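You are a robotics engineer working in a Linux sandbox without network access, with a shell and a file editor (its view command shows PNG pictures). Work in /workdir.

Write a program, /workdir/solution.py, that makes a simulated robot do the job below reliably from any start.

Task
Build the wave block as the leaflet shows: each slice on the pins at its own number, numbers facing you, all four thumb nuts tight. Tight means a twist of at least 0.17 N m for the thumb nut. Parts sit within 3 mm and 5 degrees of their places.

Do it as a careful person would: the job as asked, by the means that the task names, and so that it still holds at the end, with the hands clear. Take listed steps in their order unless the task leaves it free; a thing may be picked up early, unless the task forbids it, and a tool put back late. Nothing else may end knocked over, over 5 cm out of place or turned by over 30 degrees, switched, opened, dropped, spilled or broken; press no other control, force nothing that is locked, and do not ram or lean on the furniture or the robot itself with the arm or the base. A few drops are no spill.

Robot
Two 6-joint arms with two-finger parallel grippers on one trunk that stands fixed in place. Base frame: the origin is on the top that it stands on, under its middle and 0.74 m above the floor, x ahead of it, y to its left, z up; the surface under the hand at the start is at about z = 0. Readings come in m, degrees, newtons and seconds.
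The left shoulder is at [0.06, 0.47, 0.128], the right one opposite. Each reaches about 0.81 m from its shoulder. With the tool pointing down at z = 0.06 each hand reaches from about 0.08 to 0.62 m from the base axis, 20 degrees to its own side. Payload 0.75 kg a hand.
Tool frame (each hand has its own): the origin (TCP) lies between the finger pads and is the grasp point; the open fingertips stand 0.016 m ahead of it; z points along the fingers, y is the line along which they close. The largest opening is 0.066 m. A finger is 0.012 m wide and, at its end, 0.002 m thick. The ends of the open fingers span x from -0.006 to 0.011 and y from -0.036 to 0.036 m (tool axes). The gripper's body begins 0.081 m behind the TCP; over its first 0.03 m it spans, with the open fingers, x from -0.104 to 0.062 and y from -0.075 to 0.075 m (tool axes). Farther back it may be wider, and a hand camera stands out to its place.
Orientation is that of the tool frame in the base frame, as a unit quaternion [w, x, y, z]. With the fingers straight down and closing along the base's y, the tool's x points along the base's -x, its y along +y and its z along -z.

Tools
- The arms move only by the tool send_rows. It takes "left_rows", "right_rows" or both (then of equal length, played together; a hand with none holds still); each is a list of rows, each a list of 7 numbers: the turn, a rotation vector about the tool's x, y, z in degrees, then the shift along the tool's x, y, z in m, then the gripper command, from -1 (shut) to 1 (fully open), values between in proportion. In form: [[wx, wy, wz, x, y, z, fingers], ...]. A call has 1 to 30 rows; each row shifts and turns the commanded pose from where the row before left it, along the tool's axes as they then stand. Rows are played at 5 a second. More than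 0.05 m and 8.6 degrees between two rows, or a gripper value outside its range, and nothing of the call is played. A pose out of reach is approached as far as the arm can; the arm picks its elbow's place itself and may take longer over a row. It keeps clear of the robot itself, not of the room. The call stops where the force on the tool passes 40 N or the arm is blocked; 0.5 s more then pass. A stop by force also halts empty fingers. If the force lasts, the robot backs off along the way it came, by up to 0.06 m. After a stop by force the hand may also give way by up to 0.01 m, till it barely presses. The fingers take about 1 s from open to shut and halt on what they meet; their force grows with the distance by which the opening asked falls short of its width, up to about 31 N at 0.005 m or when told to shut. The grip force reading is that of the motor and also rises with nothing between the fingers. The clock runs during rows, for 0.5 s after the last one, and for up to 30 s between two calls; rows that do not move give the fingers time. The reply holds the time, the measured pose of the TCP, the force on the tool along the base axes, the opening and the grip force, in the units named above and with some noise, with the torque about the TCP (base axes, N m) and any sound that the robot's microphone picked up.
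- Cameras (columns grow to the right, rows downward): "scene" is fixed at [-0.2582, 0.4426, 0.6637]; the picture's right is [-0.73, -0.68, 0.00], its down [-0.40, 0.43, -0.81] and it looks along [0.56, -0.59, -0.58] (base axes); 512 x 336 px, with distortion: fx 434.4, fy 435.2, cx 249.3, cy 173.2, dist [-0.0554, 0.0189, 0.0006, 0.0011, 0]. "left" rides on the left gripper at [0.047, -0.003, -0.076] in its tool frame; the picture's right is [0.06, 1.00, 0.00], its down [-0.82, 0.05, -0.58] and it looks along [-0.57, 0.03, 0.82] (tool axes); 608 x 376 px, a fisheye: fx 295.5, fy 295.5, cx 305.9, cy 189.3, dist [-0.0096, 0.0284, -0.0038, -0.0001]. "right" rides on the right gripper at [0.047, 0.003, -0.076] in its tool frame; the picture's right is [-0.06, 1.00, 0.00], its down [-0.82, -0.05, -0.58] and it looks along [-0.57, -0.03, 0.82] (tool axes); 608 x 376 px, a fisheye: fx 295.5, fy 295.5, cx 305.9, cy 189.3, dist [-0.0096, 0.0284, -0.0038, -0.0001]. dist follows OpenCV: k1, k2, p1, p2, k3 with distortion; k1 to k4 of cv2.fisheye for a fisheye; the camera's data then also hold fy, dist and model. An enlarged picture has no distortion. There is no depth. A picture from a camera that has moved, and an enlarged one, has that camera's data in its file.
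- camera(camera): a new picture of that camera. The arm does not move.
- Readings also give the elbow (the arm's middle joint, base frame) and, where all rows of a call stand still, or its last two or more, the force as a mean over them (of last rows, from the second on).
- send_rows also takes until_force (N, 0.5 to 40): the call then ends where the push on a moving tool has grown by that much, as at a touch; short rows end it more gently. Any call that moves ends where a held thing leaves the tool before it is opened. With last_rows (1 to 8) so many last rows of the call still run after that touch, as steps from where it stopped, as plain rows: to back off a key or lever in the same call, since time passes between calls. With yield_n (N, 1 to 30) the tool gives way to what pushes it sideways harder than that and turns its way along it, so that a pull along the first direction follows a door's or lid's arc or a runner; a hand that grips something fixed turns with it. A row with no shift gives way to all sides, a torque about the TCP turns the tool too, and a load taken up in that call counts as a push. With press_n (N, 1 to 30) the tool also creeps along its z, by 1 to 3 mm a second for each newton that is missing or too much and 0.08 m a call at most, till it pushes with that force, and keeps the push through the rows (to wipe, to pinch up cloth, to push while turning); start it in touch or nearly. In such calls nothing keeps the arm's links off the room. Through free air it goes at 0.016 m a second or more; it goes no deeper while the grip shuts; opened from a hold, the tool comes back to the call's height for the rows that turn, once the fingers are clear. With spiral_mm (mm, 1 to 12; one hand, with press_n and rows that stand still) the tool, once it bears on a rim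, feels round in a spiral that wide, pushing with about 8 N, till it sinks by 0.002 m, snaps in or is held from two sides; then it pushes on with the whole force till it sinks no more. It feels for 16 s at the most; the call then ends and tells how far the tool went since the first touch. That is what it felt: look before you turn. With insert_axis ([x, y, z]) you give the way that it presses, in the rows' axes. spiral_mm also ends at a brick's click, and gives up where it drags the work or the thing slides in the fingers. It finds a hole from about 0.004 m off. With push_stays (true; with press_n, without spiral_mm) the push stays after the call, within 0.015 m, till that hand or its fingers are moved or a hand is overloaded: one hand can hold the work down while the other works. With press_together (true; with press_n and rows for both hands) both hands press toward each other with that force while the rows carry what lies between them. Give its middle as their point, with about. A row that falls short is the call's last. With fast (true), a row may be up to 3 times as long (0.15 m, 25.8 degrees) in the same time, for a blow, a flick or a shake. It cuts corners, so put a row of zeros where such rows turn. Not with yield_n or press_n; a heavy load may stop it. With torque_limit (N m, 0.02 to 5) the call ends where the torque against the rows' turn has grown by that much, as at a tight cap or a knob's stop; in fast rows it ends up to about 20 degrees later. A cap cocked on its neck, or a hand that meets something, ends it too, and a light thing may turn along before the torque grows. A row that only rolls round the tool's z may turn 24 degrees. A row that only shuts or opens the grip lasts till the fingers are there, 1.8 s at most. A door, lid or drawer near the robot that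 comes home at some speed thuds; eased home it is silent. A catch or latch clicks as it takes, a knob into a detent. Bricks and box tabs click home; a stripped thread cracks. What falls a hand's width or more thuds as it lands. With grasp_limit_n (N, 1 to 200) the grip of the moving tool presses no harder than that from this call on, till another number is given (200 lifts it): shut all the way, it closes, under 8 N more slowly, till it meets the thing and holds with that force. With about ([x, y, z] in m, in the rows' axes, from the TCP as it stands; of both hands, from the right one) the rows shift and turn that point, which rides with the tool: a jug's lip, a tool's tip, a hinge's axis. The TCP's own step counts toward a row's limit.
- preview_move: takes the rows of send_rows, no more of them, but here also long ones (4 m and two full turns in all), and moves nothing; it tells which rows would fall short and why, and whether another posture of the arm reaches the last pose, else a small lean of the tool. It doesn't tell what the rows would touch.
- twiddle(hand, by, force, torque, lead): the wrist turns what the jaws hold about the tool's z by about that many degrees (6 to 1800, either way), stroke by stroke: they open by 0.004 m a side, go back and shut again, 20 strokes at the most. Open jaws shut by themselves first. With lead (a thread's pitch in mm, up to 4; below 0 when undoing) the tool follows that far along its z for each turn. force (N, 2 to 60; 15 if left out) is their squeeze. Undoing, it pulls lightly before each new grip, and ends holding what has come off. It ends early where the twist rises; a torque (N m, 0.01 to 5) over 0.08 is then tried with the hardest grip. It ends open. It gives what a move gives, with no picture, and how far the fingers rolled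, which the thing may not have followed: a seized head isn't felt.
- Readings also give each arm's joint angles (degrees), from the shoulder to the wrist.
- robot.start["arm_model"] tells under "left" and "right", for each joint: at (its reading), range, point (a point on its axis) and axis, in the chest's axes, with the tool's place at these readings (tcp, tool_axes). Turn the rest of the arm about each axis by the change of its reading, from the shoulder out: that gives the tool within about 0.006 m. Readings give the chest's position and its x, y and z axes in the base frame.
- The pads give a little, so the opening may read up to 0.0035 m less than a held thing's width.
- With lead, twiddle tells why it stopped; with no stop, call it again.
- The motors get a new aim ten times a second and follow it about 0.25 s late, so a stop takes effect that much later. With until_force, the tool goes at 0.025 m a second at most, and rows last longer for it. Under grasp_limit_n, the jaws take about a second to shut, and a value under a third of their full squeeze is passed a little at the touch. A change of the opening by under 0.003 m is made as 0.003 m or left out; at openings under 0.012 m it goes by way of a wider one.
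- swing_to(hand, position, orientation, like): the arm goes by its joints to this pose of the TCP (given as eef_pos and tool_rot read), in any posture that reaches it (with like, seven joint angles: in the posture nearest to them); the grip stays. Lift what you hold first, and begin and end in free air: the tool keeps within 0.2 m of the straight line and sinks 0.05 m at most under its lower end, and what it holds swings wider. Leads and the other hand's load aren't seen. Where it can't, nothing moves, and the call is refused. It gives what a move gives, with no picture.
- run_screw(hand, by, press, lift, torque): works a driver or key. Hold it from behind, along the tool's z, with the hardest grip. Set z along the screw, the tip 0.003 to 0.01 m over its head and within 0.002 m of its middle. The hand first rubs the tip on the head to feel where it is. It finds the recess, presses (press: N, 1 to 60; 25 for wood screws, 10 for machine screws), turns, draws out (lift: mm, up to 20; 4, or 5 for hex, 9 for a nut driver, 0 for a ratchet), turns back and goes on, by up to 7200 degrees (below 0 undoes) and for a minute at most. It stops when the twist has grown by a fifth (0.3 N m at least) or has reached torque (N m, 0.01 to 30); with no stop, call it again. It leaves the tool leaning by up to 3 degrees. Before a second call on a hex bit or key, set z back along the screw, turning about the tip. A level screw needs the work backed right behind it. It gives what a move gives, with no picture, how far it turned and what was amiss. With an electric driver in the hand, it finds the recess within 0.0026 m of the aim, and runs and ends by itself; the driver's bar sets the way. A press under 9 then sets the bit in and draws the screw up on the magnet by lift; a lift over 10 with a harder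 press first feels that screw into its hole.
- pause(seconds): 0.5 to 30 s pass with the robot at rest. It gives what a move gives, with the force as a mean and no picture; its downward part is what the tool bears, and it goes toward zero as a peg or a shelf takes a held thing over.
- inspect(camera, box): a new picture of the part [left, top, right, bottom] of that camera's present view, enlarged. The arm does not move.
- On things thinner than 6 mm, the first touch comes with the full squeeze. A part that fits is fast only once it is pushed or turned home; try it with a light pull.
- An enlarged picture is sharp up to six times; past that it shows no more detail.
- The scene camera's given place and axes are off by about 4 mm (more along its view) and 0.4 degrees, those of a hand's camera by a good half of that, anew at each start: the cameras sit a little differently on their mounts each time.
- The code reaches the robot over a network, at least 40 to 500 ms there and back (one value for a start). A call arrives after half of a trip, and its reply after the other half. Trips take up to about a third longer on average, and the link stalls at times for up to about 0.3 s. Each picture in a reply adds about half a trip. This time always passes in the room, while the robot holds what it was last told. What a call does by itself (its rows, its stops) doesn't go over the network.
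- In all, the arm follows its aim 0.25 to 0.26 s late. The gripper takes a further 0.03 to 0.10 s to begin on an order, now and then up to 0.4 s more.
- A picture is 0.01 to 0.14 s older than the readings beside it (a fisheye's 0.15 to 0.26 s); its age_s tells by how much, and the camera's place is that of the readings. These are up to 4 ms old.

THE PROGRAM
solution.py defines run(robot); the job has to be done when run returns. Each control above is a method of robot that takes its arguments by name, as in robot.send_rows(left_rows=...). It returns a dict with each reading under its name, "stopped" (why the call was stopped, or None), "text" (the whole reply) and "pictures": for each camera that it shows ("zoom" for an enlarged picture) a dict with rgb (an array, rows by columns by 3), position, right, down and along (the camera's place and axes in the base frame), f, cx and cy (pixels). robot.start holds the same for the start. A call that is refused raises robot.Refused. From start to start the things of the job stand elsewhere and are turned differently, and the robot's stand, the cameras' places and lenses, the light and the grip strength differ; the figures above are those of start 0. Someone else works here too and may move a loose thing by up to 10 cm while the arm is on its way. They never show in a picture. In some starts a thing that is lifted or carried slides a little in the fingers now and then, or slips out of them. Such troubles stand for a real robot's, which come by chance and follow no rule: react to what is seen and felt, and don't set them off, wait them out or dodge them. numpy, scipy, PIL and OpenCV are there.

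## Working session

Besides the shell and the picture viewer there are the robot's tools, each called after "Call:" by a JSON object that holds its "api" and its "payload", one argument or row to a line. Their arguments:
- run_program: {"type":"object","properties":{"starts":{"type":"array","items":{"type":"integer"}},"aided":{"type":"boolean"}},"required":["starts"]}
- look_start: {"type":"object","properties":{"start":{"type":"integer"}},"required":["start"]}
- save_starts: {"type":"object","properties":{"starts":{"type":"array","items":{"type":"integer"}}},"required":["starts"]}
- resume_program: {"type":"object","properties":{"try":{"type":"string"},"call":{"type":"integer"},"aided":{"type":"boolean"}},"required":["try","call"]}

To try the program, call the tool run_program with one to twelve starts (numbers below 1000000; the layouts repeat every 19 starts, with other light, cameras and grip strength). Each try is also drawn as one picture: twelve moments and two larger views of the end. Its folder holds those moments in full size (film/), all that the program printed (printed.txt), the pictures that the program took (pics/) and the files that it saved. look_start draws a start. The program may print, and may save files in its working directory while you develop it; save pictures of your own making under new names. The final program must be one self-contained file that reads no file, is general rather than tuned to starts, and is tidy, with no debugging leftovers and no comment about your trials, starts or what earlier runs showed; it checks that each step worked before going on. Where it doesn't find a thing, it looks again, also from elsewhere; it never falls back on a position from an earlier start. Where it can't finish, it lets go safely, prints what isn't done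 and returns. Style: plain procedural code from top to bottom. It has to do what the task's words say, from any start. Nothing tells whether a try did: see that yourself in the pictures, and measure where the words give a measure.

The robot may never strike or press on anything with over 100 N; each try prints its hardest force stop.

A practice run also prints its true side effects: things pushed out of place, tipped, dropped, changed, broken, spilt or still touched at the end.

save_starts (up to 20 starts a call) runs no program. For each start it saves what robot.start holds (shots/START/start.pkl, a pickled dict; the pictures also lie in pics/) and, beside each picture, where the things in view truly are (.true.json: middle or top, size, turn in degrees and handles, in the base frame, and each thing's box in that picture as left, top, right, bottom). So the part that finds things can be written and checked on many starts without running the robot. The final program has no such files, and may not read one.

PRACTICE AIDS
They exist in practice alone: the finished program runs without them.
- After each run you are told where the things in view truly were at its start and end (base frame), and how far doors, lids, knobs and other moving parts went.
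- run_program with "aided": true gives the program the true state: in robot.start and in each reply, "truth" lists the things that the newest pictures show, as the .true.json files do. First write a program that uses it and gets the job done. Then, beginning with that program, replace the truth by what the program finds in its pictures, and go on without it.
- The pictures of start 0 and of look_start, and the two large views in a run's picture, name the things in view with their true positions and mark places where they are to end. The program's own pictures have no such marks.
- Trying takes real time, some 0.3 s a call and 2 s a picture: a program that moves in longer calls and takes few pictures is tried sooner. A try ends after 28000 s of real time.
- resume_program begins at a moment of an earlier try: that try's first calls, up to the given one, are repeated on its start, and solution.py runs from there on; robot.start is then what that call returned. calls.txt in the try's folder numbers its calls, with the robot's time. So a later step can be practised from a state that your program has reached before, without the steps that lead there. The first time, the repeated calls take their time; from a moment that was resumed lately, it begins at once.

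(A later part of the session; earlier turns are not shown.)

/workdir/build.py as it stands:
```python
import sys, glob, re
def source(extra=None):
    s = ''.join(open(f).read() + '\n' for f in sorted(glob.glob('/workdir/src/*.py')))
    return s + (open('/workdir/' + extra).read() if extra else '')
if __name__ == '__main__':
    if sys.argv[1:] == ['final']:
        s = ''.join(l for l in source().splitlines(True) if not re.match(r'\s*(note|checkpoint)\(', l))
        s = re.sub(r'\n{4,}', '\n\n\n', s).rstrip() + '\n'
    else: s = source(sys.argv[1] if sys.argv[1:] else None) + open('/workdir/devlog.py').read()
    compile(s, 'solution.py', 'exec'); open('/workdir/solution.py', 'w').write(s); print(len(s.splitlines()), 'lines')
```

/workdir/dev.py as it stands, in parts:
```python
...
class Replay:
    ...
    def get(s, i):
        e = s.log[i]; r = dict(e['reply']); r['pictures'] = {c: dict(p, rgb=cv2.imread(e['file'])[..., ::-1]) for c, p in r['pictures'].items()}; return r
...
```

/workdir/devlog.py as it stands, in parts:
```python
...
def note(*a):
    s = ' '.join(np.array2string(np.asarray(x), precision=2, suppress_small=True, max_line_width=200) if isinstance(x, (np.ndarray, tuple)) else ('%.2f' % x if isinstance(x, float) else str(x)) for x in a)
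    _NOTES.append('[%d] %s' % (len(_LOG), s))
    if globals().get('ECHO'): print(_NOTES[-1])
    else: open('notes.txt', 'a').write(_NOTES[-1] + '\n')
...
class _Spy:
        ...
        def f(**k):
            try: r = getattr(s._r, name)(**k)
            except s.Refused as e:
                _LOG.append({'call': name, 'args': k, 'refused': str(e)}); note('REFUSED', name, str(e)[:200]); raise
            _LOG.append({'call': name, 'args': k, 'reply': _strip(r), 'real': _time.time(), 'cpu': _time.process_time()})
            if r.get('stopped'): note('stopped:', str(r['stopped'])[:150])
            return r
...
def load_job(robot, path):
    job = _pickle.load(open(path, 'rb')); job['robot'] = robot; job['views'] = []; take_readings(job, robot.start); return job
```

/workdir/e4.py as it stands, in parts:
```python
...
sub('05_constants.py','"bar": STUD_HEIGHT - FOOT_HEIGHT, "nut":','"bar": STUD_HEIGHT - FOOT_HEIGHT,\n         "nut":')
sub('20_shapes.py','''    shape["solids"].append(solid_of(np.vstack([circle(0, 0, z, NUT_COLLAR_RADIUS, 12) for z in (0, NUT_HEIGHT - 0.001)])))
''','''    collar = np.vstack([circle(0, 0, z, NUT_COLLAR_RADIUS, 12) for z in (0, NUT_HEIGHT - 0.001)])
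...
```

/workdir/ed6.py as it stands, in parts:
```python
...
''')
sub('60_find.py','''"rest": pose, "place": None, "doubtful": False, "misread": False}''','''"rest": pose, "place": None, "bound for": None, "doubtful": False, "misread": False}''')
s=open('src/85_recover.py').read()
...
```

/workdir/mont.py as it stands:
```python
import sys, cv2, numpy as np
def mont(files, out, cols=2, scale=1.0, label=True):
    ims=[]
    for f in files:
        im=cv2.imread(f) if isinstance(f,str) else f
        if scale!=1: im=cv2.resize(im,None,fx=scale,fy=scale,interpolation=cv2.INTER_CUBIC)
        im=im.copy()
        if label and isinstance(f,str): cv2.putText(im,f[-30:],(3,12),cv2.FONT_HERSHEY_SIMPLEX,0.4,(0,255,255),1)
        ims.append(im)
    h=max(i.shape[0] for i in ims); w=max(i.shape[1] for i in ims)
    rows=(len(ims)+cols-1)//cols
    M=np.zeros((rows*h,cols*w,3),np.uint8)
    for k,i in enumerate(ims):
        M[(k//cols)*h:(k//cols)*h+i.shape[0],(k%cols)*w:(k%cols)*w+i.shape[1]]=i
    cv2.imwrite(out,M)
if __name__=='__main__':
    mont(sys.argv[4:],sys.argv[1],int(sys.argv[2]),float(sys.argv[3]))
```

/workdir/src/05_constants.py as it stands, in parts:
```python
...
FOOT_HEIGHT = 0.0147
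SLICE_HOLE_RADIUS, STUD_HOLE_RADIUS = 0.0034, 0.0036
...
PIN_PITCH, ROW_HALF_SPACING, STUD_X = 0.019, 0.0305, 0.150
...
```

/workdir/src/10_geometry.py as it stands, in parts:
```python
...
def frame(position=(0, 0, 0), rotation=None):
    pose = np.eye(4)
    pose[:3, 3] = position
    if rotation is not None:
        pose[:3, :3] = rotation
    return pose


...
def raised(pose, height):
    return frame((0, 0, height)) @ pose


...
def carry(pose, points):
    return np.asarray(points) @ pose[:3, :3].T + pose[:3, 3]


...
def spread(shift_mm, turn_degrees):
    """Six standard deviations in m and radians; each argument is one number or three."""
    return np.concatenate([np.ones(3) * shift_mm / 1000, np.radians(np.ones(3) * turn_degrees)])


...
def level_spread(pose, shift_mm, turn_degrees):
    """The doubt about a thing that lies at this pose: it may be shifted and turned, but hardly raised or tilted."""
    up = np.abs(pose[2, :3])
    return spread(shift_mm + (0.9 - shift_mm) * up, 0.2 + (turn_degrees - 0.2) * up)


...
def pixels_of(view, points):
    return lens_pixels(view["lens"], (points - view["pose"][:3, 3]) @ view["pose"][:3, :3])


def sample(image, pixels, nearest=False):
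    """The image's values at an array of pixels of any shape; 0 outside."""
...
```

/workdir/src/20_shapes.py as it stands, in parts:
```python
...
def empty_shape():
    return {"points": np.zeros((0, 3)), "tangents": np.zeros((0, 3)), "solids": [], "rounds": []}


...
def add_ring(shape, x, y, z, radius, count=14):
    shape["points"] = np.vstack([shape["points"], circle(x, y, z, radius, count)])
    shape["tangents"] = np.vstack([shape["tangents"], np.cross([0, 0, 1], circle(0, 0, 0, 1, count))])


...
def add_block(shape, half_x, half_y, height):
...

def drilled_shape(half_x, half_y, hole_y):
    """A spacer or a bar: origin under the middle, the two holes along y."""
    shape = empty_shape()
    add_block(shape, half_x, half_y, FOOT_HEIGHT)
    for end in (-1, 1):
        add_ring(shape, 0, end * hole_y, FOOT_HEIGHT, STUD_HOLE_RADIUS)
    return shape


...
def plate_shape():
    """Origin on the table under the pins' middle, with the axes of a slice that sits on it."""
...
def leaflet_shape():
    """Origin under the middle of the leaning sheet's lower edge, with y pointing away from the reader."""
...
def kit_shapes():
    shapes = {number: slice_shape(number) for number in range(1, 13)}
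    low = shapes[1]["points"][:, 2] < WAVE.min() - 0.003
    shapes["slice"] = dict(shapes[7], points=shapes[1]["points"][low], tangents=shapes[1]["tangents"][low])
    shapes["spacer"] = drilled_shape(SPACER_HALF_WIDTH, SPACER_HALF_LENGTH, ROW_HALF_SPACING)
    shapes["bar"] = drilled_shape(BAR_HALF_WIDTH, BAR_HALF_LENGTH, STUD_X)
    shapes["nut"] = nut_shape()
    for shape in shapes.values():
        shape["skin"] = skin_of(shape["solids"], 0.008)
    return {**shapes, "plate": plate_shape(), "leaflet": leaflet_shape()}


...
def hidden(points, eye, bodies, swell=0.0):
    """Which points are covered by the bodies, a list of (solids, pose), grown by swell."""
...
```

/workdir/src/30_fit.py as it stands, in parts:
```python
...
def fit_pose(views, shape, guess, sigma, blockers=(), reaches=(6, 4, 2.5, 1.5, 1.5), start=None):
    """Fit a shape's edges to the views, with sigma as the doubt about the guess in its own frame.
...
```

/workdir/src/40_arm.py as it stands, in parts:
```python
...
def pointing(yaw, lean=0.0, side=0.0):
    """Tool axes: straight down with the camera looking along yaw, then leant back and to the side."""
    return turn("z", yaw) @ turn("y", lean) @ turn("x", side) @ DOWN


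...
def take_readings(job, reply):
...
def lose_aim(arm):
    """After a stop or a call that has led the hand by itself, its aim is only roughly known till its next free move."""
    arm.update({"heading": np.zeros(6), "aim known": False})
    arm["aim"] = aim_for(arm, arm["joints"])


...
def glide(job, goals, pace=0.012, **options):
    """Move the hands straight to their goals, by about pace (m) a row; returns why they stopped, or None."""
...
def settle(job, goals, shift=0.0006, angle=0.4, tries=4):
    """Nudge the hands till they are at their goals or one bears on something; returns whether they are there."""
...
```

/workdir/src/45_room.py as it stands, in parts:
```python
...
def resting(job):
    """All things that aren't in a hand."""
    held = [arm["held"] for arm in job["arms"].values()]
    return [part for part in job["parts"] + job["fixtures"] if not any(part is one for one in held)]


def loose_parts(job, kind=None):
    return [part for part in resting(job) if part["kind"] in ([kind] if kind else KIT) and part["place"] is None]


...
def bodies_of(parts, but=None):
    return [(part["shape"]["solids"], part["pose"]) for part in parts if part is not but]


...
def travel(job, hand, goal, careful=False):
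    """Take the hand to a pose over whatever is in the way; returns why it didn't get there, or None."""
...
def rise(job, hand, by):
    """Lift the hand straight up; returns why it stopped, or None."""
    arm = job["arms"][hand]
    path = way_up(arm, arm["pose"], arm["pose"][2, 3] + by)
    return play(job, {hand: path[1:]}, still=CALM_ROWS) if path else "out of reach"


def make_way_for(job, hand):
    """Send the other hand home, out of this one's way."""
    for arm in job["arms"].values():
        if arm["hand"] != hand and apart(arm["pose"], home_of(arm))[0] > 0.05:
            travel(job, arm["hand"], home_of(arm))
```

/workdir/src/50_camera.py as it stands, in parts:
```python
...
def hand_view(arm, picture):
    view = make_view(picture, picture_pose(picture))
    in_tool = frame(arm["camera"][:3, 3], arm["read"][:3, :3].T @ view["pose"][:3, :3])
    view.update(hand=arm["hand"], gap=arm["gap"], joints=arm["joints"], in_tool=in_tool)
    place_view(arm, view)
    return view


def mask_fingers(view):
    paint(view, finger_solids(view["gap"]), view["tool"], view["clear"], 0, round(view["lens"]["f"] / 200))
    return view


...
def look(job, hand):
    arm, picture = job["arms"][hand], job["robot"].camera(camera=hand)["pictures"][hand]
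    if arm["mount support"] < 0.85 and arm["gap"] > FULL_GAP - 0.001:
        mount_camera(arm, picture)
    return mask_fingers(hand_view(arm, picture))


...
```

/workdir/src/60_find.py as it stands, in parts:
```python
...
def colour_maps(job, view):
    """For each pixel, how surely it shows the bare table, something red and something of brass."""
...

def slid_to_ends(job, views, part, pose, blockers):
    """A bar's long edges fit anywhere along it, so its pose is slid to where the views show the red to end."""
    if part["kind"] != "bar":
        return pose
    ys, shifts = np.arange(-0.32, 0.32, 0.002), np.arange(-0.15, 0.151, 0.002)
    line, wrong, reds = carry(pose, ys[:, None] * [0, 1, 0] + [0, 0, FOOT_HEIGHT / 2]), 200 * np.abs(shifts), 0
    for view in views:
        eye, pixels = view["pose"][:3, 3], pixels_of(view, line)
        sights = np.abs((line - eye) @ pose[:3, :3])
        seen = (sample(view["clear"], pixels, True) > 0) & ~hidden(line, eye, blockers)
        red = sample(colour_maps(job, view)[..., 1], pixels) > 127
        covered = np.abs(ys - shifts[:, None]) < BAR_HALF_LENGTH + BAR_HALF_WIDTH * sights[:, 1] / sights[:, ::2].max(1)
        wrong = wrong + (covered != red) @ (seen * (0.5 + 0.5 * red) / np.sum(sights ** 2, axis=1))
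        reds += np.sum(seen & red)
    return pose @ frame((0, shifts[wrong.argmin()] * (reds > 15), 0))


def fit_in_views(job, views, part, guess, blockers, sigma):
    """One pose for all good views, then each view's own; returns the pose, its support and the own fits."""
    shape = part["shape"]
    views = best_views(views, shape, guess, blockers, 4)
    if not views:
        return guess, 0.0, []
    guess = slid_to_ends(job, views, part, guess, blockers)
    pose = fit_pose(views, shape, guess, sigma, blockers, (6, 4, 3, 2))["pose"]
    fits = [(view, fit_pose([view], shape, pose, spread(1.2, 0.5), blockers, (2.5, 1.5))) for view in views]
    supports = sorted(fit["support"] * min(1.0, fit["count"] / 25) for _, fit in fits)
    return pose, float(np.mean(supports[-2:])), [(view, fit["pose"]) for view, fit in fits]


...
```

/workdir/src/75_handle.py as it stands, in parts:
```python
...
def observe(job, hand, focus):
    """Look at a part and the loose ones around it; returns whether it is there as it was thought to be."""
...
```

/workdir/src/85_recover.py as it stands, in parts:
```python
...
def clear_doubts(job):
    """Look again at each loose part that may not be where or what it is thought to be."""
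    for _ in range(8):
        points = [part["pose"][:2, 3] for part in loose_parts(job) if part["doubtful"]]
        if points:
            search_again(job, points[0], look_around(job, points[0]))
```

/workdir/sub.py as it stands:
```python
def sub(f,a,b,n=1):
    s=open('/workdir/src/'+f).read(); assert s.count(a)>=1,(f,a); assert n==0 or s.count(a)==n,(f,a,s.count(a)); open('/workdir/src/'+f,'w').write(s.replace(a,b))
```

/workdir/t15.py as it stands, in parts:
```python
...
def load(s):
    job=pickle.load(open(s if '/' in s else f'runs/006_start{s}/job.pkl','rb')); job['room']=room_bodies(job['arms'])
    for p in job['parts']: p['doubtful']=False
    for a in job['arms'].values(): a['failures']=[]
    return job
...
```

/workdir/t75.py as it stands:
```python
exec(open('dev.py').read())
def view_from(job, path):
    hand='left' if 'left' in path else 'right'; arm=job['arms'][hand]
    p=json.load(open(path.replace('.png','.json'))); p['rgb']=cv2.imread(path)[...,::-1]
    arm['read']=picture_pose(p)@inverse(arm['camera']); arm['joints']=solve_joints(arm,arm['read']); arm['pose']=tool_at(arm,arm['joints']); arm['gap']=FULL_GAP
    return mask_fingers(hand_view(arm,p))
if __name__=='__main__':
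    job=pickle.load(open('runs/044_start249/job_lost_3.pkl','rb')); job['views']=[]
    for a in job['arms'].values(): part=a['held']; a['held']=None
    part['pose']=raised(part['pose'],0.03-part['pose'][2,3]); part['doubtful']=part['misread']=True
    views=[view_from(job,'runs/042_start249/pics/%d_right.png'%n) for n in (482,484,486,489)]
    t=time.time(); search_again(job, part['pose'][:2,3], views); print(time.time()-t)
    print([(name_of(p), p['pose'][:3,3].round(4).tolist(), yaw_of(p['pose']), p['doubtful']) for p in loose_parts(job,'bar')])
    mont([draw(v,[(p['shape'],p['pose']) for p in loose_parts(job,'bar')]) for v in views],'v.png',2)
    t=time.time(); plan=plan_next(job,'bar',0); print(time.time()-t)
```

View /workdir/v.png

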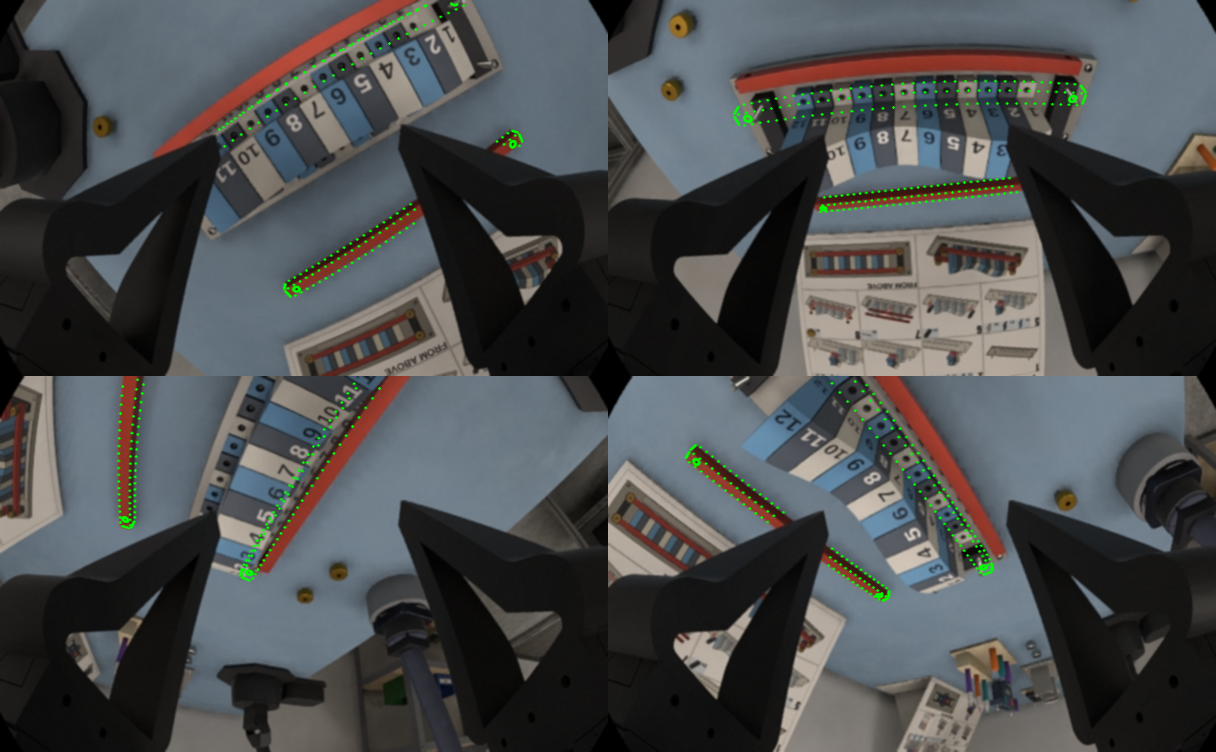

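```bash
cd /workdir && tail -3 runs/044_start249/calls.txt; cat > x19.py <<'EOF'
def run(robot):
    job=load_job(robot,'/workdir/runs/044_start249/job_after_17.pkl')
    for a in job['arms'].values(): lose_aim(a)
    bar=min(loose_parts(job,'bar'), key=lambda p:p['pose'][0,3]); hand='right'; arm=job['arms'][hand]
    make_way_for(job,hand)
    for u0,press in ((0.0,3),(0.002,6)):
        arm['grip']=1.0
        tool=bar['pose']@frame((0,0,FOOT_HEIGHT),pointing(90))@frame((-0.003,0,-0.018))
        note(travel(job,hand,raised(tool,0.07))); observe(job,hand,bar)
        arm['grip']=-1.0
        tool=bar['pose']@frame((-u0,0,FOOT_HEIGHT),pointing(90))@frame((-0.003,0,-0.018))
        note(travel(job,hand,raised(tool,0.006),careful=True)); settle(job,{hand:raised(tool,0.002)})
        glide(job,{hand:raised(tool,-0.001)},0.002,free=False); look(job,hand)
        note('at', (arm['pose']-tool)[:3,3]*1000, arm['force'])
        step=[float(v) for v in arm['aim'][:3,:3].T@bar['pose'][:3,0]*-0.002]
        for k in range(3):
            r=robot.send_rows(right_rows=[[0.0]*3+step+[-1.0]]*4, press_n=press); take_readings(job,r); lose_aim(arm)
            note('moved', (arm['pose']-tool)[:3,3]*1000, arm['force'], r['stopped']); look(job,hand)
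        arm['grip']=1.0; rise(job,hand,0.08); look(job,hand)
        bar['doubtful']=bar['misread']=True; clear_doubts(job)
        bar=min(loose_parts(job,'bar'), key=lambda p:p['pose'][0,3])
EOF
python3 build.py x19.py
```

```text
444 721.2 s camera
445 725.2 s send_rows
446 725.3 s camera
2624 lines
```

Call:
{"api": "resume_program", "payload": {
  "try": "044_start249",
  "call": 446
}}

```text
start 249: the program ran to its end; ended at 796 s after 51 calls; force stops 0; side effects: none; picture: runs/045_start249/film.png
truly, at the start (base frame, m): contour slice middle [0.327, -0.443, 0.036], turned -124.0 degrees; contour slice middle [0.262, 0.236, 0.039], turned -89.0 degrees; contour slice middle [0.466, -0.471, 0.039], turned -95.0 degrees; contour slice middle [0.507, 0.151, 0.038], turned -104.0 degrees; contour slice middle [0.446, -0.35, 0.035], turned -87.0 degrees; contour slice middle [0.227, 0.096, 0.031], turned -108.0 degrees; contour slice middle [0.381, 0.259, 0.028], turned -88.0 degrees; contour slice middle [0.429, -0.428, 0.029], turned -99.0 degrees; contour slice middle [0.254, 0.165, 0.033], turned -120.0 degrees; contour slice middle [0.25, -0.368, 0.038], turned -85.0 degrees; contour slice middle [0.464, 0.104, 0.043], turned -84.0 degrees; contour slice middle [0.35, -0.348, 0.046], turned -104.0 degrees; spacer block middle [0.471, 0.001, 0.008], turned 3.0 degrees; clamp bar middle [0.368, -0.129, 0.008], turned -89.0 degrees; spacer block middle [0.474, -0.258, 0.008], turned 0.0 degrees; clamp bar middle [0.415, -0.133, 0.008], turned -85.0 degrees
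truly, at the end (base frame, m): contour slice middle [0.275, -0.041, 0.05], turned -90.0 degrees; contour slice middle [0.275, -0.059, 0.053], turned -90.0 degrees; contour slice middle [0.275, -0.078, 0.053], turned -90.0 degrees; contour slice middle [0.275, -0.097, 0.052], turned -90.0 degrees; contour slice middle [0.275, -0.116, 0.049], turned -90.0 degrees; contour slice middle [0.275, -0.135, 0.045], turned -90.0 degrees; contour slice middle [0.275, -0.154, 0.042], turned -90.0 degrees; contour slice middle [0.275, -0.173, 0.043], turned -90.0 degrees; contour slice middle [0.275, -0.192, 0.047], turned -90.0 degrees; contour slice middle [0.275, -0.211, 0.052], turned -91.0 degrees; contour slice middle [0.275, -0.23, 0.057], turned -90.0 degrees; contour slice middle [0.275, -0.249, 0.06], turned -90.0 degrees; spacer block middle [0.276, 0.004, 0.022], turned 90.0 degrees; clamp bar middle [0.16, -0.15, 0.007], turned -94.0 degrees; spacer block middle [0.276, -0.294, 0.022], turned 90.0 degrees; clamp bar middle [0.415, -0.133, 0.008], turned -85.0 degrees
calls 51 real 56 cpu 3
```

```bash
cd /workdir && cut -c1-200 runs/045_start249/notes.txt; cd runs/045_start249/pics; python3 ../../../mont.py ../../../v.png 3 0.75 $(ls *.png | grep -v '^000' | sed -n '1,6p;11,16p')
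```

```text
[1] None
[2]   refit a bar [-6.47 -8.51 -0.45] -3.78 0.90 90 65
[3]    settle 0 [-0.93 -0.52 -1.29] 0.39
[4] None
[4]    settle 0 [-0.73  1.06  3.4 ] 0.20
[5]    settle 1 [-0.11  0.66 -0.49] 0.20
[6]    settle 2 [-0.03  0.26 -0.2 ] 0.31
[8] at [0.58 0.84 0.6 ] [ 0.9  0.6 10. ]
[9] moved [-1.83  1.15  0.29] [5.7 5.1 6.8] None
[11] moved [-10.46   1.66   0.37] [5.6 4.2 7.3] None
[13] moved [-21.99   1.19  -0.64] [1.7 3.2 0.4] None
[24]   again a bar 0.94 4 [-4.64 -0.64  0.95]
[24] search_again [ 0.18 -0.15] False 4 [('a bar', 0, [0.179, -0.148], 0.94)]
[24] checkpoint again
[26] None
[27]   refit a bar [ 0.54  0.7  -0.32] -0.02 0.91 69 70
[28]    settle 0 [0.88 0.36 0.  ] 0.17
[29] None
[29]    settle 0 [0.17 1.16 4.94] 0.28
[30]    settle 1 [-0.11  1.25  0.06] 0.07
[31]    settle 2 [-0.42 -0.95 -1.05] 0.19
[32]    settle 3 [-1.12 -0.84 -0.95] 0.43
[33]    settle 4 [0.29 0.75 0.35] 0.43
[35] at [0.31 1.25 0.36] [ 1.9 -0.4 14.9]
[36] moved [ 2.82 -0.24  0.66] [-5.8 -4.5  6. ] None
[38] moved [14.13 -2.57 -2.83] [-1.3 -4.   1.4] None
[40] moved [ 21.29  -3.88 -13.1 ] [-1.  -3.9  0.9] None
[51]   again a nut 0.74 2 [ 1.3  -1.13  0.13]
[51]   again a bar 0.25 4 [-1.23  0.54  0.16]
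[51] search_again [ 0.18 -0.15] False 4 [('a bar', 0, [0.161, -0.149], 0.75)]
[51] checkpoint again
```

View /workdir/v.png

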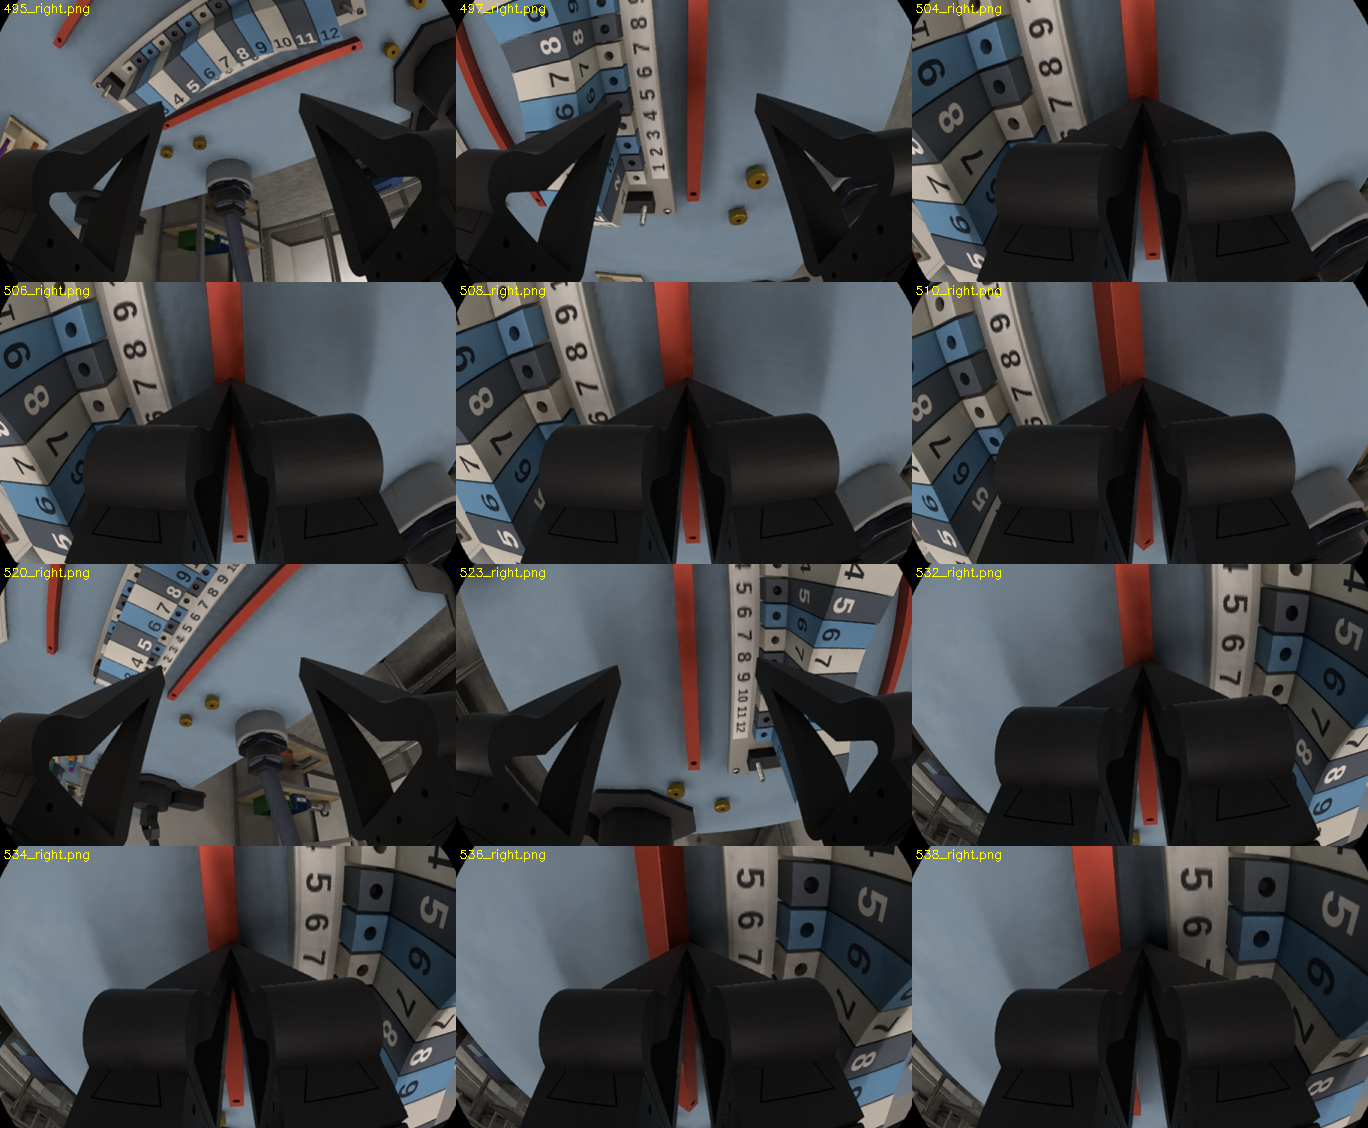

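```bash
cd /workdir && python3 - <<'EOF'
import cv2,glob
from mont import mont
a=cv2.imread('runs/042_start249/pics/484_right.png')[30:130,110:500]
b=cv2.imread('runs/042_start249/pics/505_right.png')[200:330,150:400]
c=cv2.imread('runs/044_start249/pics/489_right.png')[0:100,110:500]
fs=sorted(glob.glob('runs/045_start249/pics/*.png'))[-4:]
mont([cv2.resize(x,None,fx=3,fy=3,interpolation=cv2.INTER_CUBIC) for x in (a,b,c)],'v.png',1)
mont(fs,'v/a.png',2)
EOF
```

```text
(no output)
```

View /workdir/v.png

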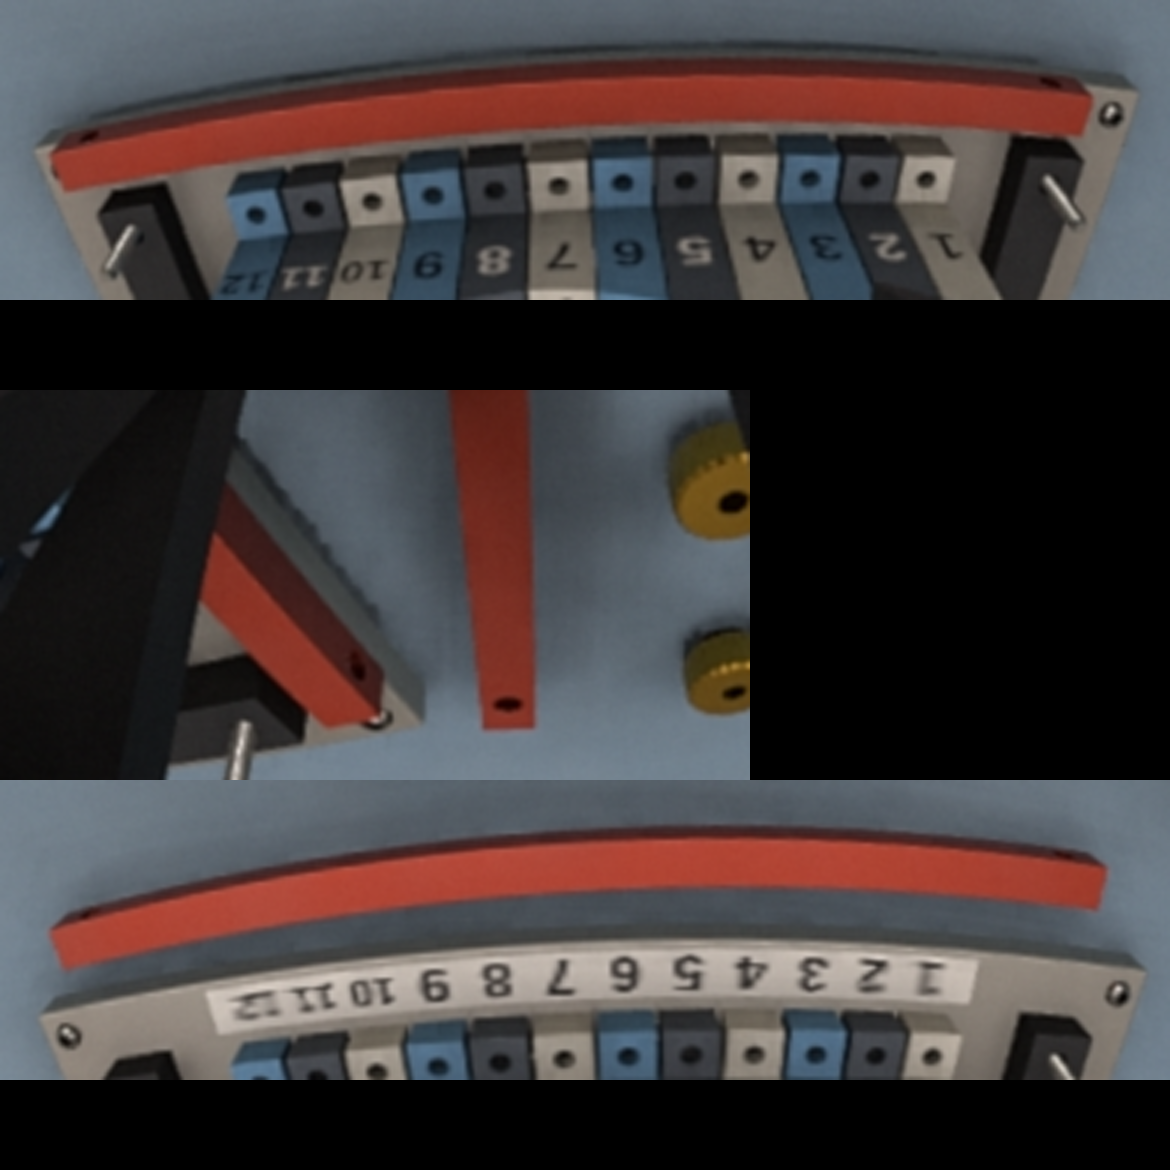

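View /workdir/v/a.png

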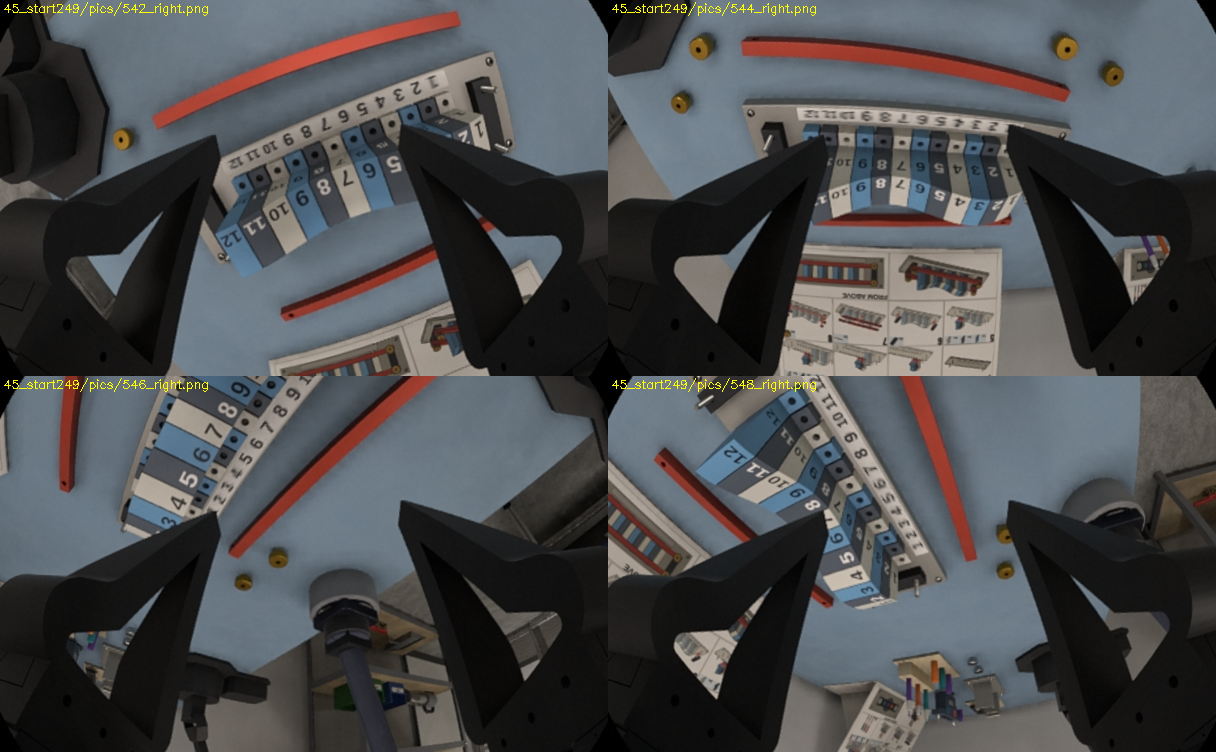

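```bash
cd /workdir && cat > ed10.py <<'EOF'
from sub import sub
# --- colour check for bars
sub('60_find.py', '''def slid_to_ends(job, views, part, pose, blockers):''', '''def red_along(job, view, line, blockers):
    """Which points of a line the view can see, and which of those look red."""
    pixels = pixels_of(view, line)
    seen = (sample(view["clear"], pixels, True) > 0) & ~hidden(line, view["pose"][:3, 3], blockers)
    return seen, seen & (sample(colour_maps(job, view)[..., 1], pixels) > 127)


def slid_to_ends(job, views, part, pose, blockers):''')
sub('60_find.py', '''        eye, pixels = view["pose"][:3, 3], pixels_of(view, line)
        sights = np.abs((line - eye) @ pose[:3, :3])
        seen = (sample(view["clear"], pixels, True) > 0) & ~hidden(line, eye, blockers)
        red = sample(colour_maps(job, view)[..., 1], pixels) > 127
''', '''        sights = np.abs((line - view["pose"][:3, 3]) @ pose[:3, :3])
        seen, red = red_along(job, view, line, blockers)
''')
sub('60_find.py', '''        reds += np.sum(seen & red)
''', '''        reds += red.sum()
''')
sub('60_find.py', '''def fit_in_views(job, views, part, guess, blockers, sigma):''', '''def redness(job, views, pose, blockers):
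    """The share of a bar at this pose that looks red; the block has long straight edges of its own."""
    line = carry(pose, np.linspace(-STUD_X, STUD_X, 40)[:, None] * [0, 1, 0] + [0, 0, FOOT_HEIGHT / 2])
    seen, red = np.sum([red_along(job, view, line, blockers) for view in views], axis=(0, 2))
    return red / max(seen, 1)


def shows_holes(job, fits, blockers):
    """Whether the top of a bar has its holes in one of these views, each with its own fit."""
    supports = [fit_pose([view], job["shapes"]["holes"], pose, spread((0.5, 3, 0.5), 0.1), blockers, (4, 2.5, 1.5))
                for view, pose in fits]
    note('  holes', [(round(fit['support'], 2), fit['count']) for fit in supports])
    return any(fit["support"] > 0.6 for fit in supports)


def fit_in_views(job, views, part, guess, blockers, sigma):''')
sub('60_find.py', '''    return pose, float(np.mean(supports[-2:])), [(view, fit["pose"]) for view, fit in fits]
''', '''    colour = min(redness(job, views, pose, blockers) / 0.8, 1.0) if part["kind"] == "bar" else 1.0
    return pose, colour * float(np.mean(supports[-2:])), [(view, fit["pose"]) for view, fit in fits]
''')
sub('20_shapes.py', '''def drilled_shape(half_x, half_y, hole_y):
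    """A spacer or a bar: origin under the middle, the two holes along y."""
    shape = empty_shape()
    add_block(shape, half_x, half_y, FOOT_HEIGHT)
    for end in (-1, 1):
        add_ring(shape, 0, end * hole_y, FOOT_HEIGHT, STUD_HOLE_RADIUS)
    return shape
''', '''def holes_shape(hole_y):
    shape = empty_shape()
    for end in (-1, 1):
        add_ring(shape, 0, end * hole_y, FOOT_HEIGHT, STUD_HOLE_RADIUS)
    return shape


def drilled_shape(half_x, half_y, hole_y):
    """A spacer or a bar: origin under the middle, the two holes along y."""
    shape = holes_shape(hole_y)
    add_block(shape, half_x, half_y, FOOT_HEIGHT)
    return shape
''')
sub('20_shapes.py', '''    return {**shapes, "plate": plate_shape(), "leaflet": leaflet_shape()}''', '''    return {**shapes, "holes": holes_shape(STUD_X), "plate": plate_shape(), "leaflet": leaflet_shape()}''')
EOF
python3 ed10.py && cat > t76.py <<'EOF'
exec(open('t75.py').read().split("if __name__")[0])
import sys
# redness and hole supports for true bars in survey views, and for the bars on their sides
for d in sorted(glob.glob('runs/04[01]_start*')):
    R=Replay(d); f=glob.glob(d+'/job_survey_*.pkl')[0]; n=int(f.split('_')[-1][:-4]); job=pickle.load(open(f,'rb')); job['views']=[]; job['shapes']=kit_shapes()
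    views=[]
    for i in range(n):
        e=R.log[i]
        if 'left_eef_pos' in e.get('reply',{}): take_readings(job,e['reply'])
        if e['call']=='camera': views.append(mask_fingers(hand_view(job['arms'][e['args']['camera']],list(R.get(i)['pictures'].values())[0])))
    for bar in loose_parts(job,'bar'):
        b=bodies_of(resting(job),bar); pose,s,fits=fit_in_views(job,views,bar,bar['pose'],b,level_spread(bar['pose'],5,5))
        print(d[-8:], 'support %.2f red %.2f'%(s,redness(job,[v for v,_ in fits],pose,b)), end=' '); shows_holes(job,fits,b)
EOF
python3 t76.py
```

```text
start207 support 0.92 red 1.00 [0]   holes [(0.89, 28), (0.84, 28), (0.79, 28), (0.81, 28)]
start207 support 0.93 red 0.99 [0]   holes [(0.89, 28), (0.88, 28), (0.96, 28), (0.81, 28)]
start218 support 0.90 red 0.99 [0]   holes [(0.68, 28), (0.87, 28), (0.85, 28), (0.81, 28)]
start218 support 0.90 red 1.00 [0]   holes [(0.65, 28), (0.77, 28), (0.75, 28), (0.86, 28)]
start219 support 0.91 red 0.99 [0]   holes [(0.67, 28), (0.84, 28), (0.95, 28), (0.76, 28)]
start219 support 0.92 red 1.00 [0]   holes [(0.66, 28), (0.93, 28), (0.96, 22), (0.98, 14)]
start220 support 0.90 red 1.00 [0]   holes [(0.69, 28), (0.72, 28), (0.77, 28), (0.83, 28)]
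start220 support 0.94 red 0.99 [0]   holes [(0.85, 28), (0.88, 28), (0.77, 14), (0.89, 28)]
start221 support 0.92 red 0.99 [0]   holes [(0.92, 28), (0.95, 28), (0.94, 28), (0.88, 28)]
start221 support 0.93 red 0.99 [0]   holes [(0.9, 28), (0.91, 28), (0.94, 28), (0.93, 28)]
start222 support 0.93 red 0.99 [0]   holes [(0.94, 28), (0.92, 28), (0.79, 28), (0.79, 28)]
start222 support 0.92 red 1.00 [0]   holes [(0.72, 28), (0.84, 28), (0.7, 28), (0.76, 28)]
start223 support 0.90 red 1.00 [0]   holes [(0.87, 28), (0.8, 28), (0.75, 28), (0.76, 28)]
start223 support 0.95 red 0.99 [0]   holes [(0.9, 28), (0.94, 28), (0.75, 28), (0.72, 28)]
start224 support 0.92 red 1.00 [0]   holes [(0.64, 28), (0.74, 28), (0.9, 28), (0.82, 28)]
start224 support 0.91 red 1.00 [0]   holes [(0.61, 28), (0.88, 28), (0.75, 28), (0.8, 28)]
start225 support 0.91 red 0.99 [0]   holes [(0.95, 28), (0.91, 28), (0.73, 28), (0.54, 28)]
start225 support 0.90 red 1.00 [0]   holes [(0.89, 28), (0.73, 28), (0.77, 28), (0.78, 28)]
start226 support 0.89 red 1.00 [0]   holes [(0.73, 28), (0.76, 28), (0.81, 28), (0.77, 28)]
start226 support 0.91 red 0.99 [0]   holes [(0.85, 28), (0.89, 28), (0.75, 28), (0.88, 28)]
start227 support 0.92 red 1.00 [0]   holes [(0.87, 28), (0.83, 28), (0.92, 28), (0.94, 28)]
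start227 support 0.89 red 0.98 [0]   holes [(0.87, 28), (0.93, 28), (0.88, 28), (0.72, 28)]
start228 support 0.92 red 0.99 [0]   holes [(0.88, 28), (0.7, 28), (0.76, 22), (0.86, 28)]
start228 support 0.93 red 0.99 [0]   holes [(0.79, 28), (0.83, 28), (0.77, 28), (0.84, 28)]
start229 support 0.94 red 0.99 [0]   holes [(0.65, 28), (0.93, 28), (0.91, 28), (0.79, 28)]
start229 support 0.92 red 1.00 [0]   holes [(0.61, 28), (0.87, 28), (0.97, 28), (0.85, 28)]
start230 support 0.93 red 1.00 [0]   holes [(0.79, 28), (0.87, 28), (0.9, 28), (0.74, 28)]
start230 support 0.93 red 1.00 [0]   holes [(0.71, 28), (0.87, 28), (0.83, 28), (0.83, 28)]
start231 support 0.85 red 0.99 [0]   holes [(0.75, 28), (0.92, 28), (0.65, 28), (0.67, 28)]
start231 support 0.86 red 0.99 [0]   holes [(0.73, 28), (0.47, 28), (0.69, 28), (0.68, 28)]
start232 support 0.94 red 1.00 [0]   holes [(0.88, 28), (0.93, 28), (0.78, 28), (0.9, 28)]
start232 support 0.93 red 1.00 [0]   holes [(0.85, 28), (0.84, 28), (0.82, 28), (0.9, 14)]
start233 support 0.91 red 1.00 [0]   holes [(0.84, 28), (0.74, 28), (0.73, 25), (0.74, 28)]
start233 support 0.94 red 1.00 [0]   holes [(0.88, 28), (0.83, 20), (0.56, 28), (0.77, 22)]
start234 support 0.92 red 0.99 [0]   holes [(0.83, 28), (0.87, 28), (0.82, 28), (0.71, 28)]
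start234 support 0.89 red 0.99 [0]   holes [(0.75, 28), (0.9, 28), (0.77, 28), (0.79, 28)]
start235 support 0.94 red 0.99 [0]   holes [(0.75, 28), (0.82, 28), (0.88, 28), (0.91, 28)]
start235 support 0.93 red 1.00 [0]   holes [(0.73, 28), (0.84, 28), (0.87, 28), (0.87, 28)]
start236 support 0.93 red 0.99 [0]   holes [(0.85, 28), (0.91, 28), (0.9, 28), (0.8, 28)]
start236 support 0.95 red 0.99 [0]   holes [(0.91, 25), (0.87, 28), (0.84, 28), (0.82, 14)]
start237 support 0.83 red 0.99 [0]   holes [(0.64, 28), (0.8, 28), (0.63, 28), (0.79, 28)]
start237 support 0.88 red 1.00 [0]   holes [(0.57, 28), (0.77, 28), (0.74, 28), (0.77, 28)]
start238 support 0.92 red 0.99 [0]   holes [(0.96, 28), (0.91, 28), (0.86, 28), (0.93, 28)]
start238 support 0.94 red 1.00 [0]   holes [(0.92, 28), (0.85, 28), (0.9, 28), (0.93, 28)]
start239 support 0.93 red 0.99 [0]   holes [(0.87, 28), (0.92, 28), (0.72, 14), (0.86, 28)]
start239 support 0.91 red 1.00 [0]   holes [(0.8, 28), (0.74, 28), (0.83, 28), (0.79, 28)]
start240 support 0.91 red 0.99 [0]   holes [(0.81, 28), (0.81, 28), (0.84, 28), (0.91, 28)]
start240 support 0.92 red 0.99 [0]   holes [(0.82, 28), (0.89, 28), (0.85, 28), (0.81, 28)]
```

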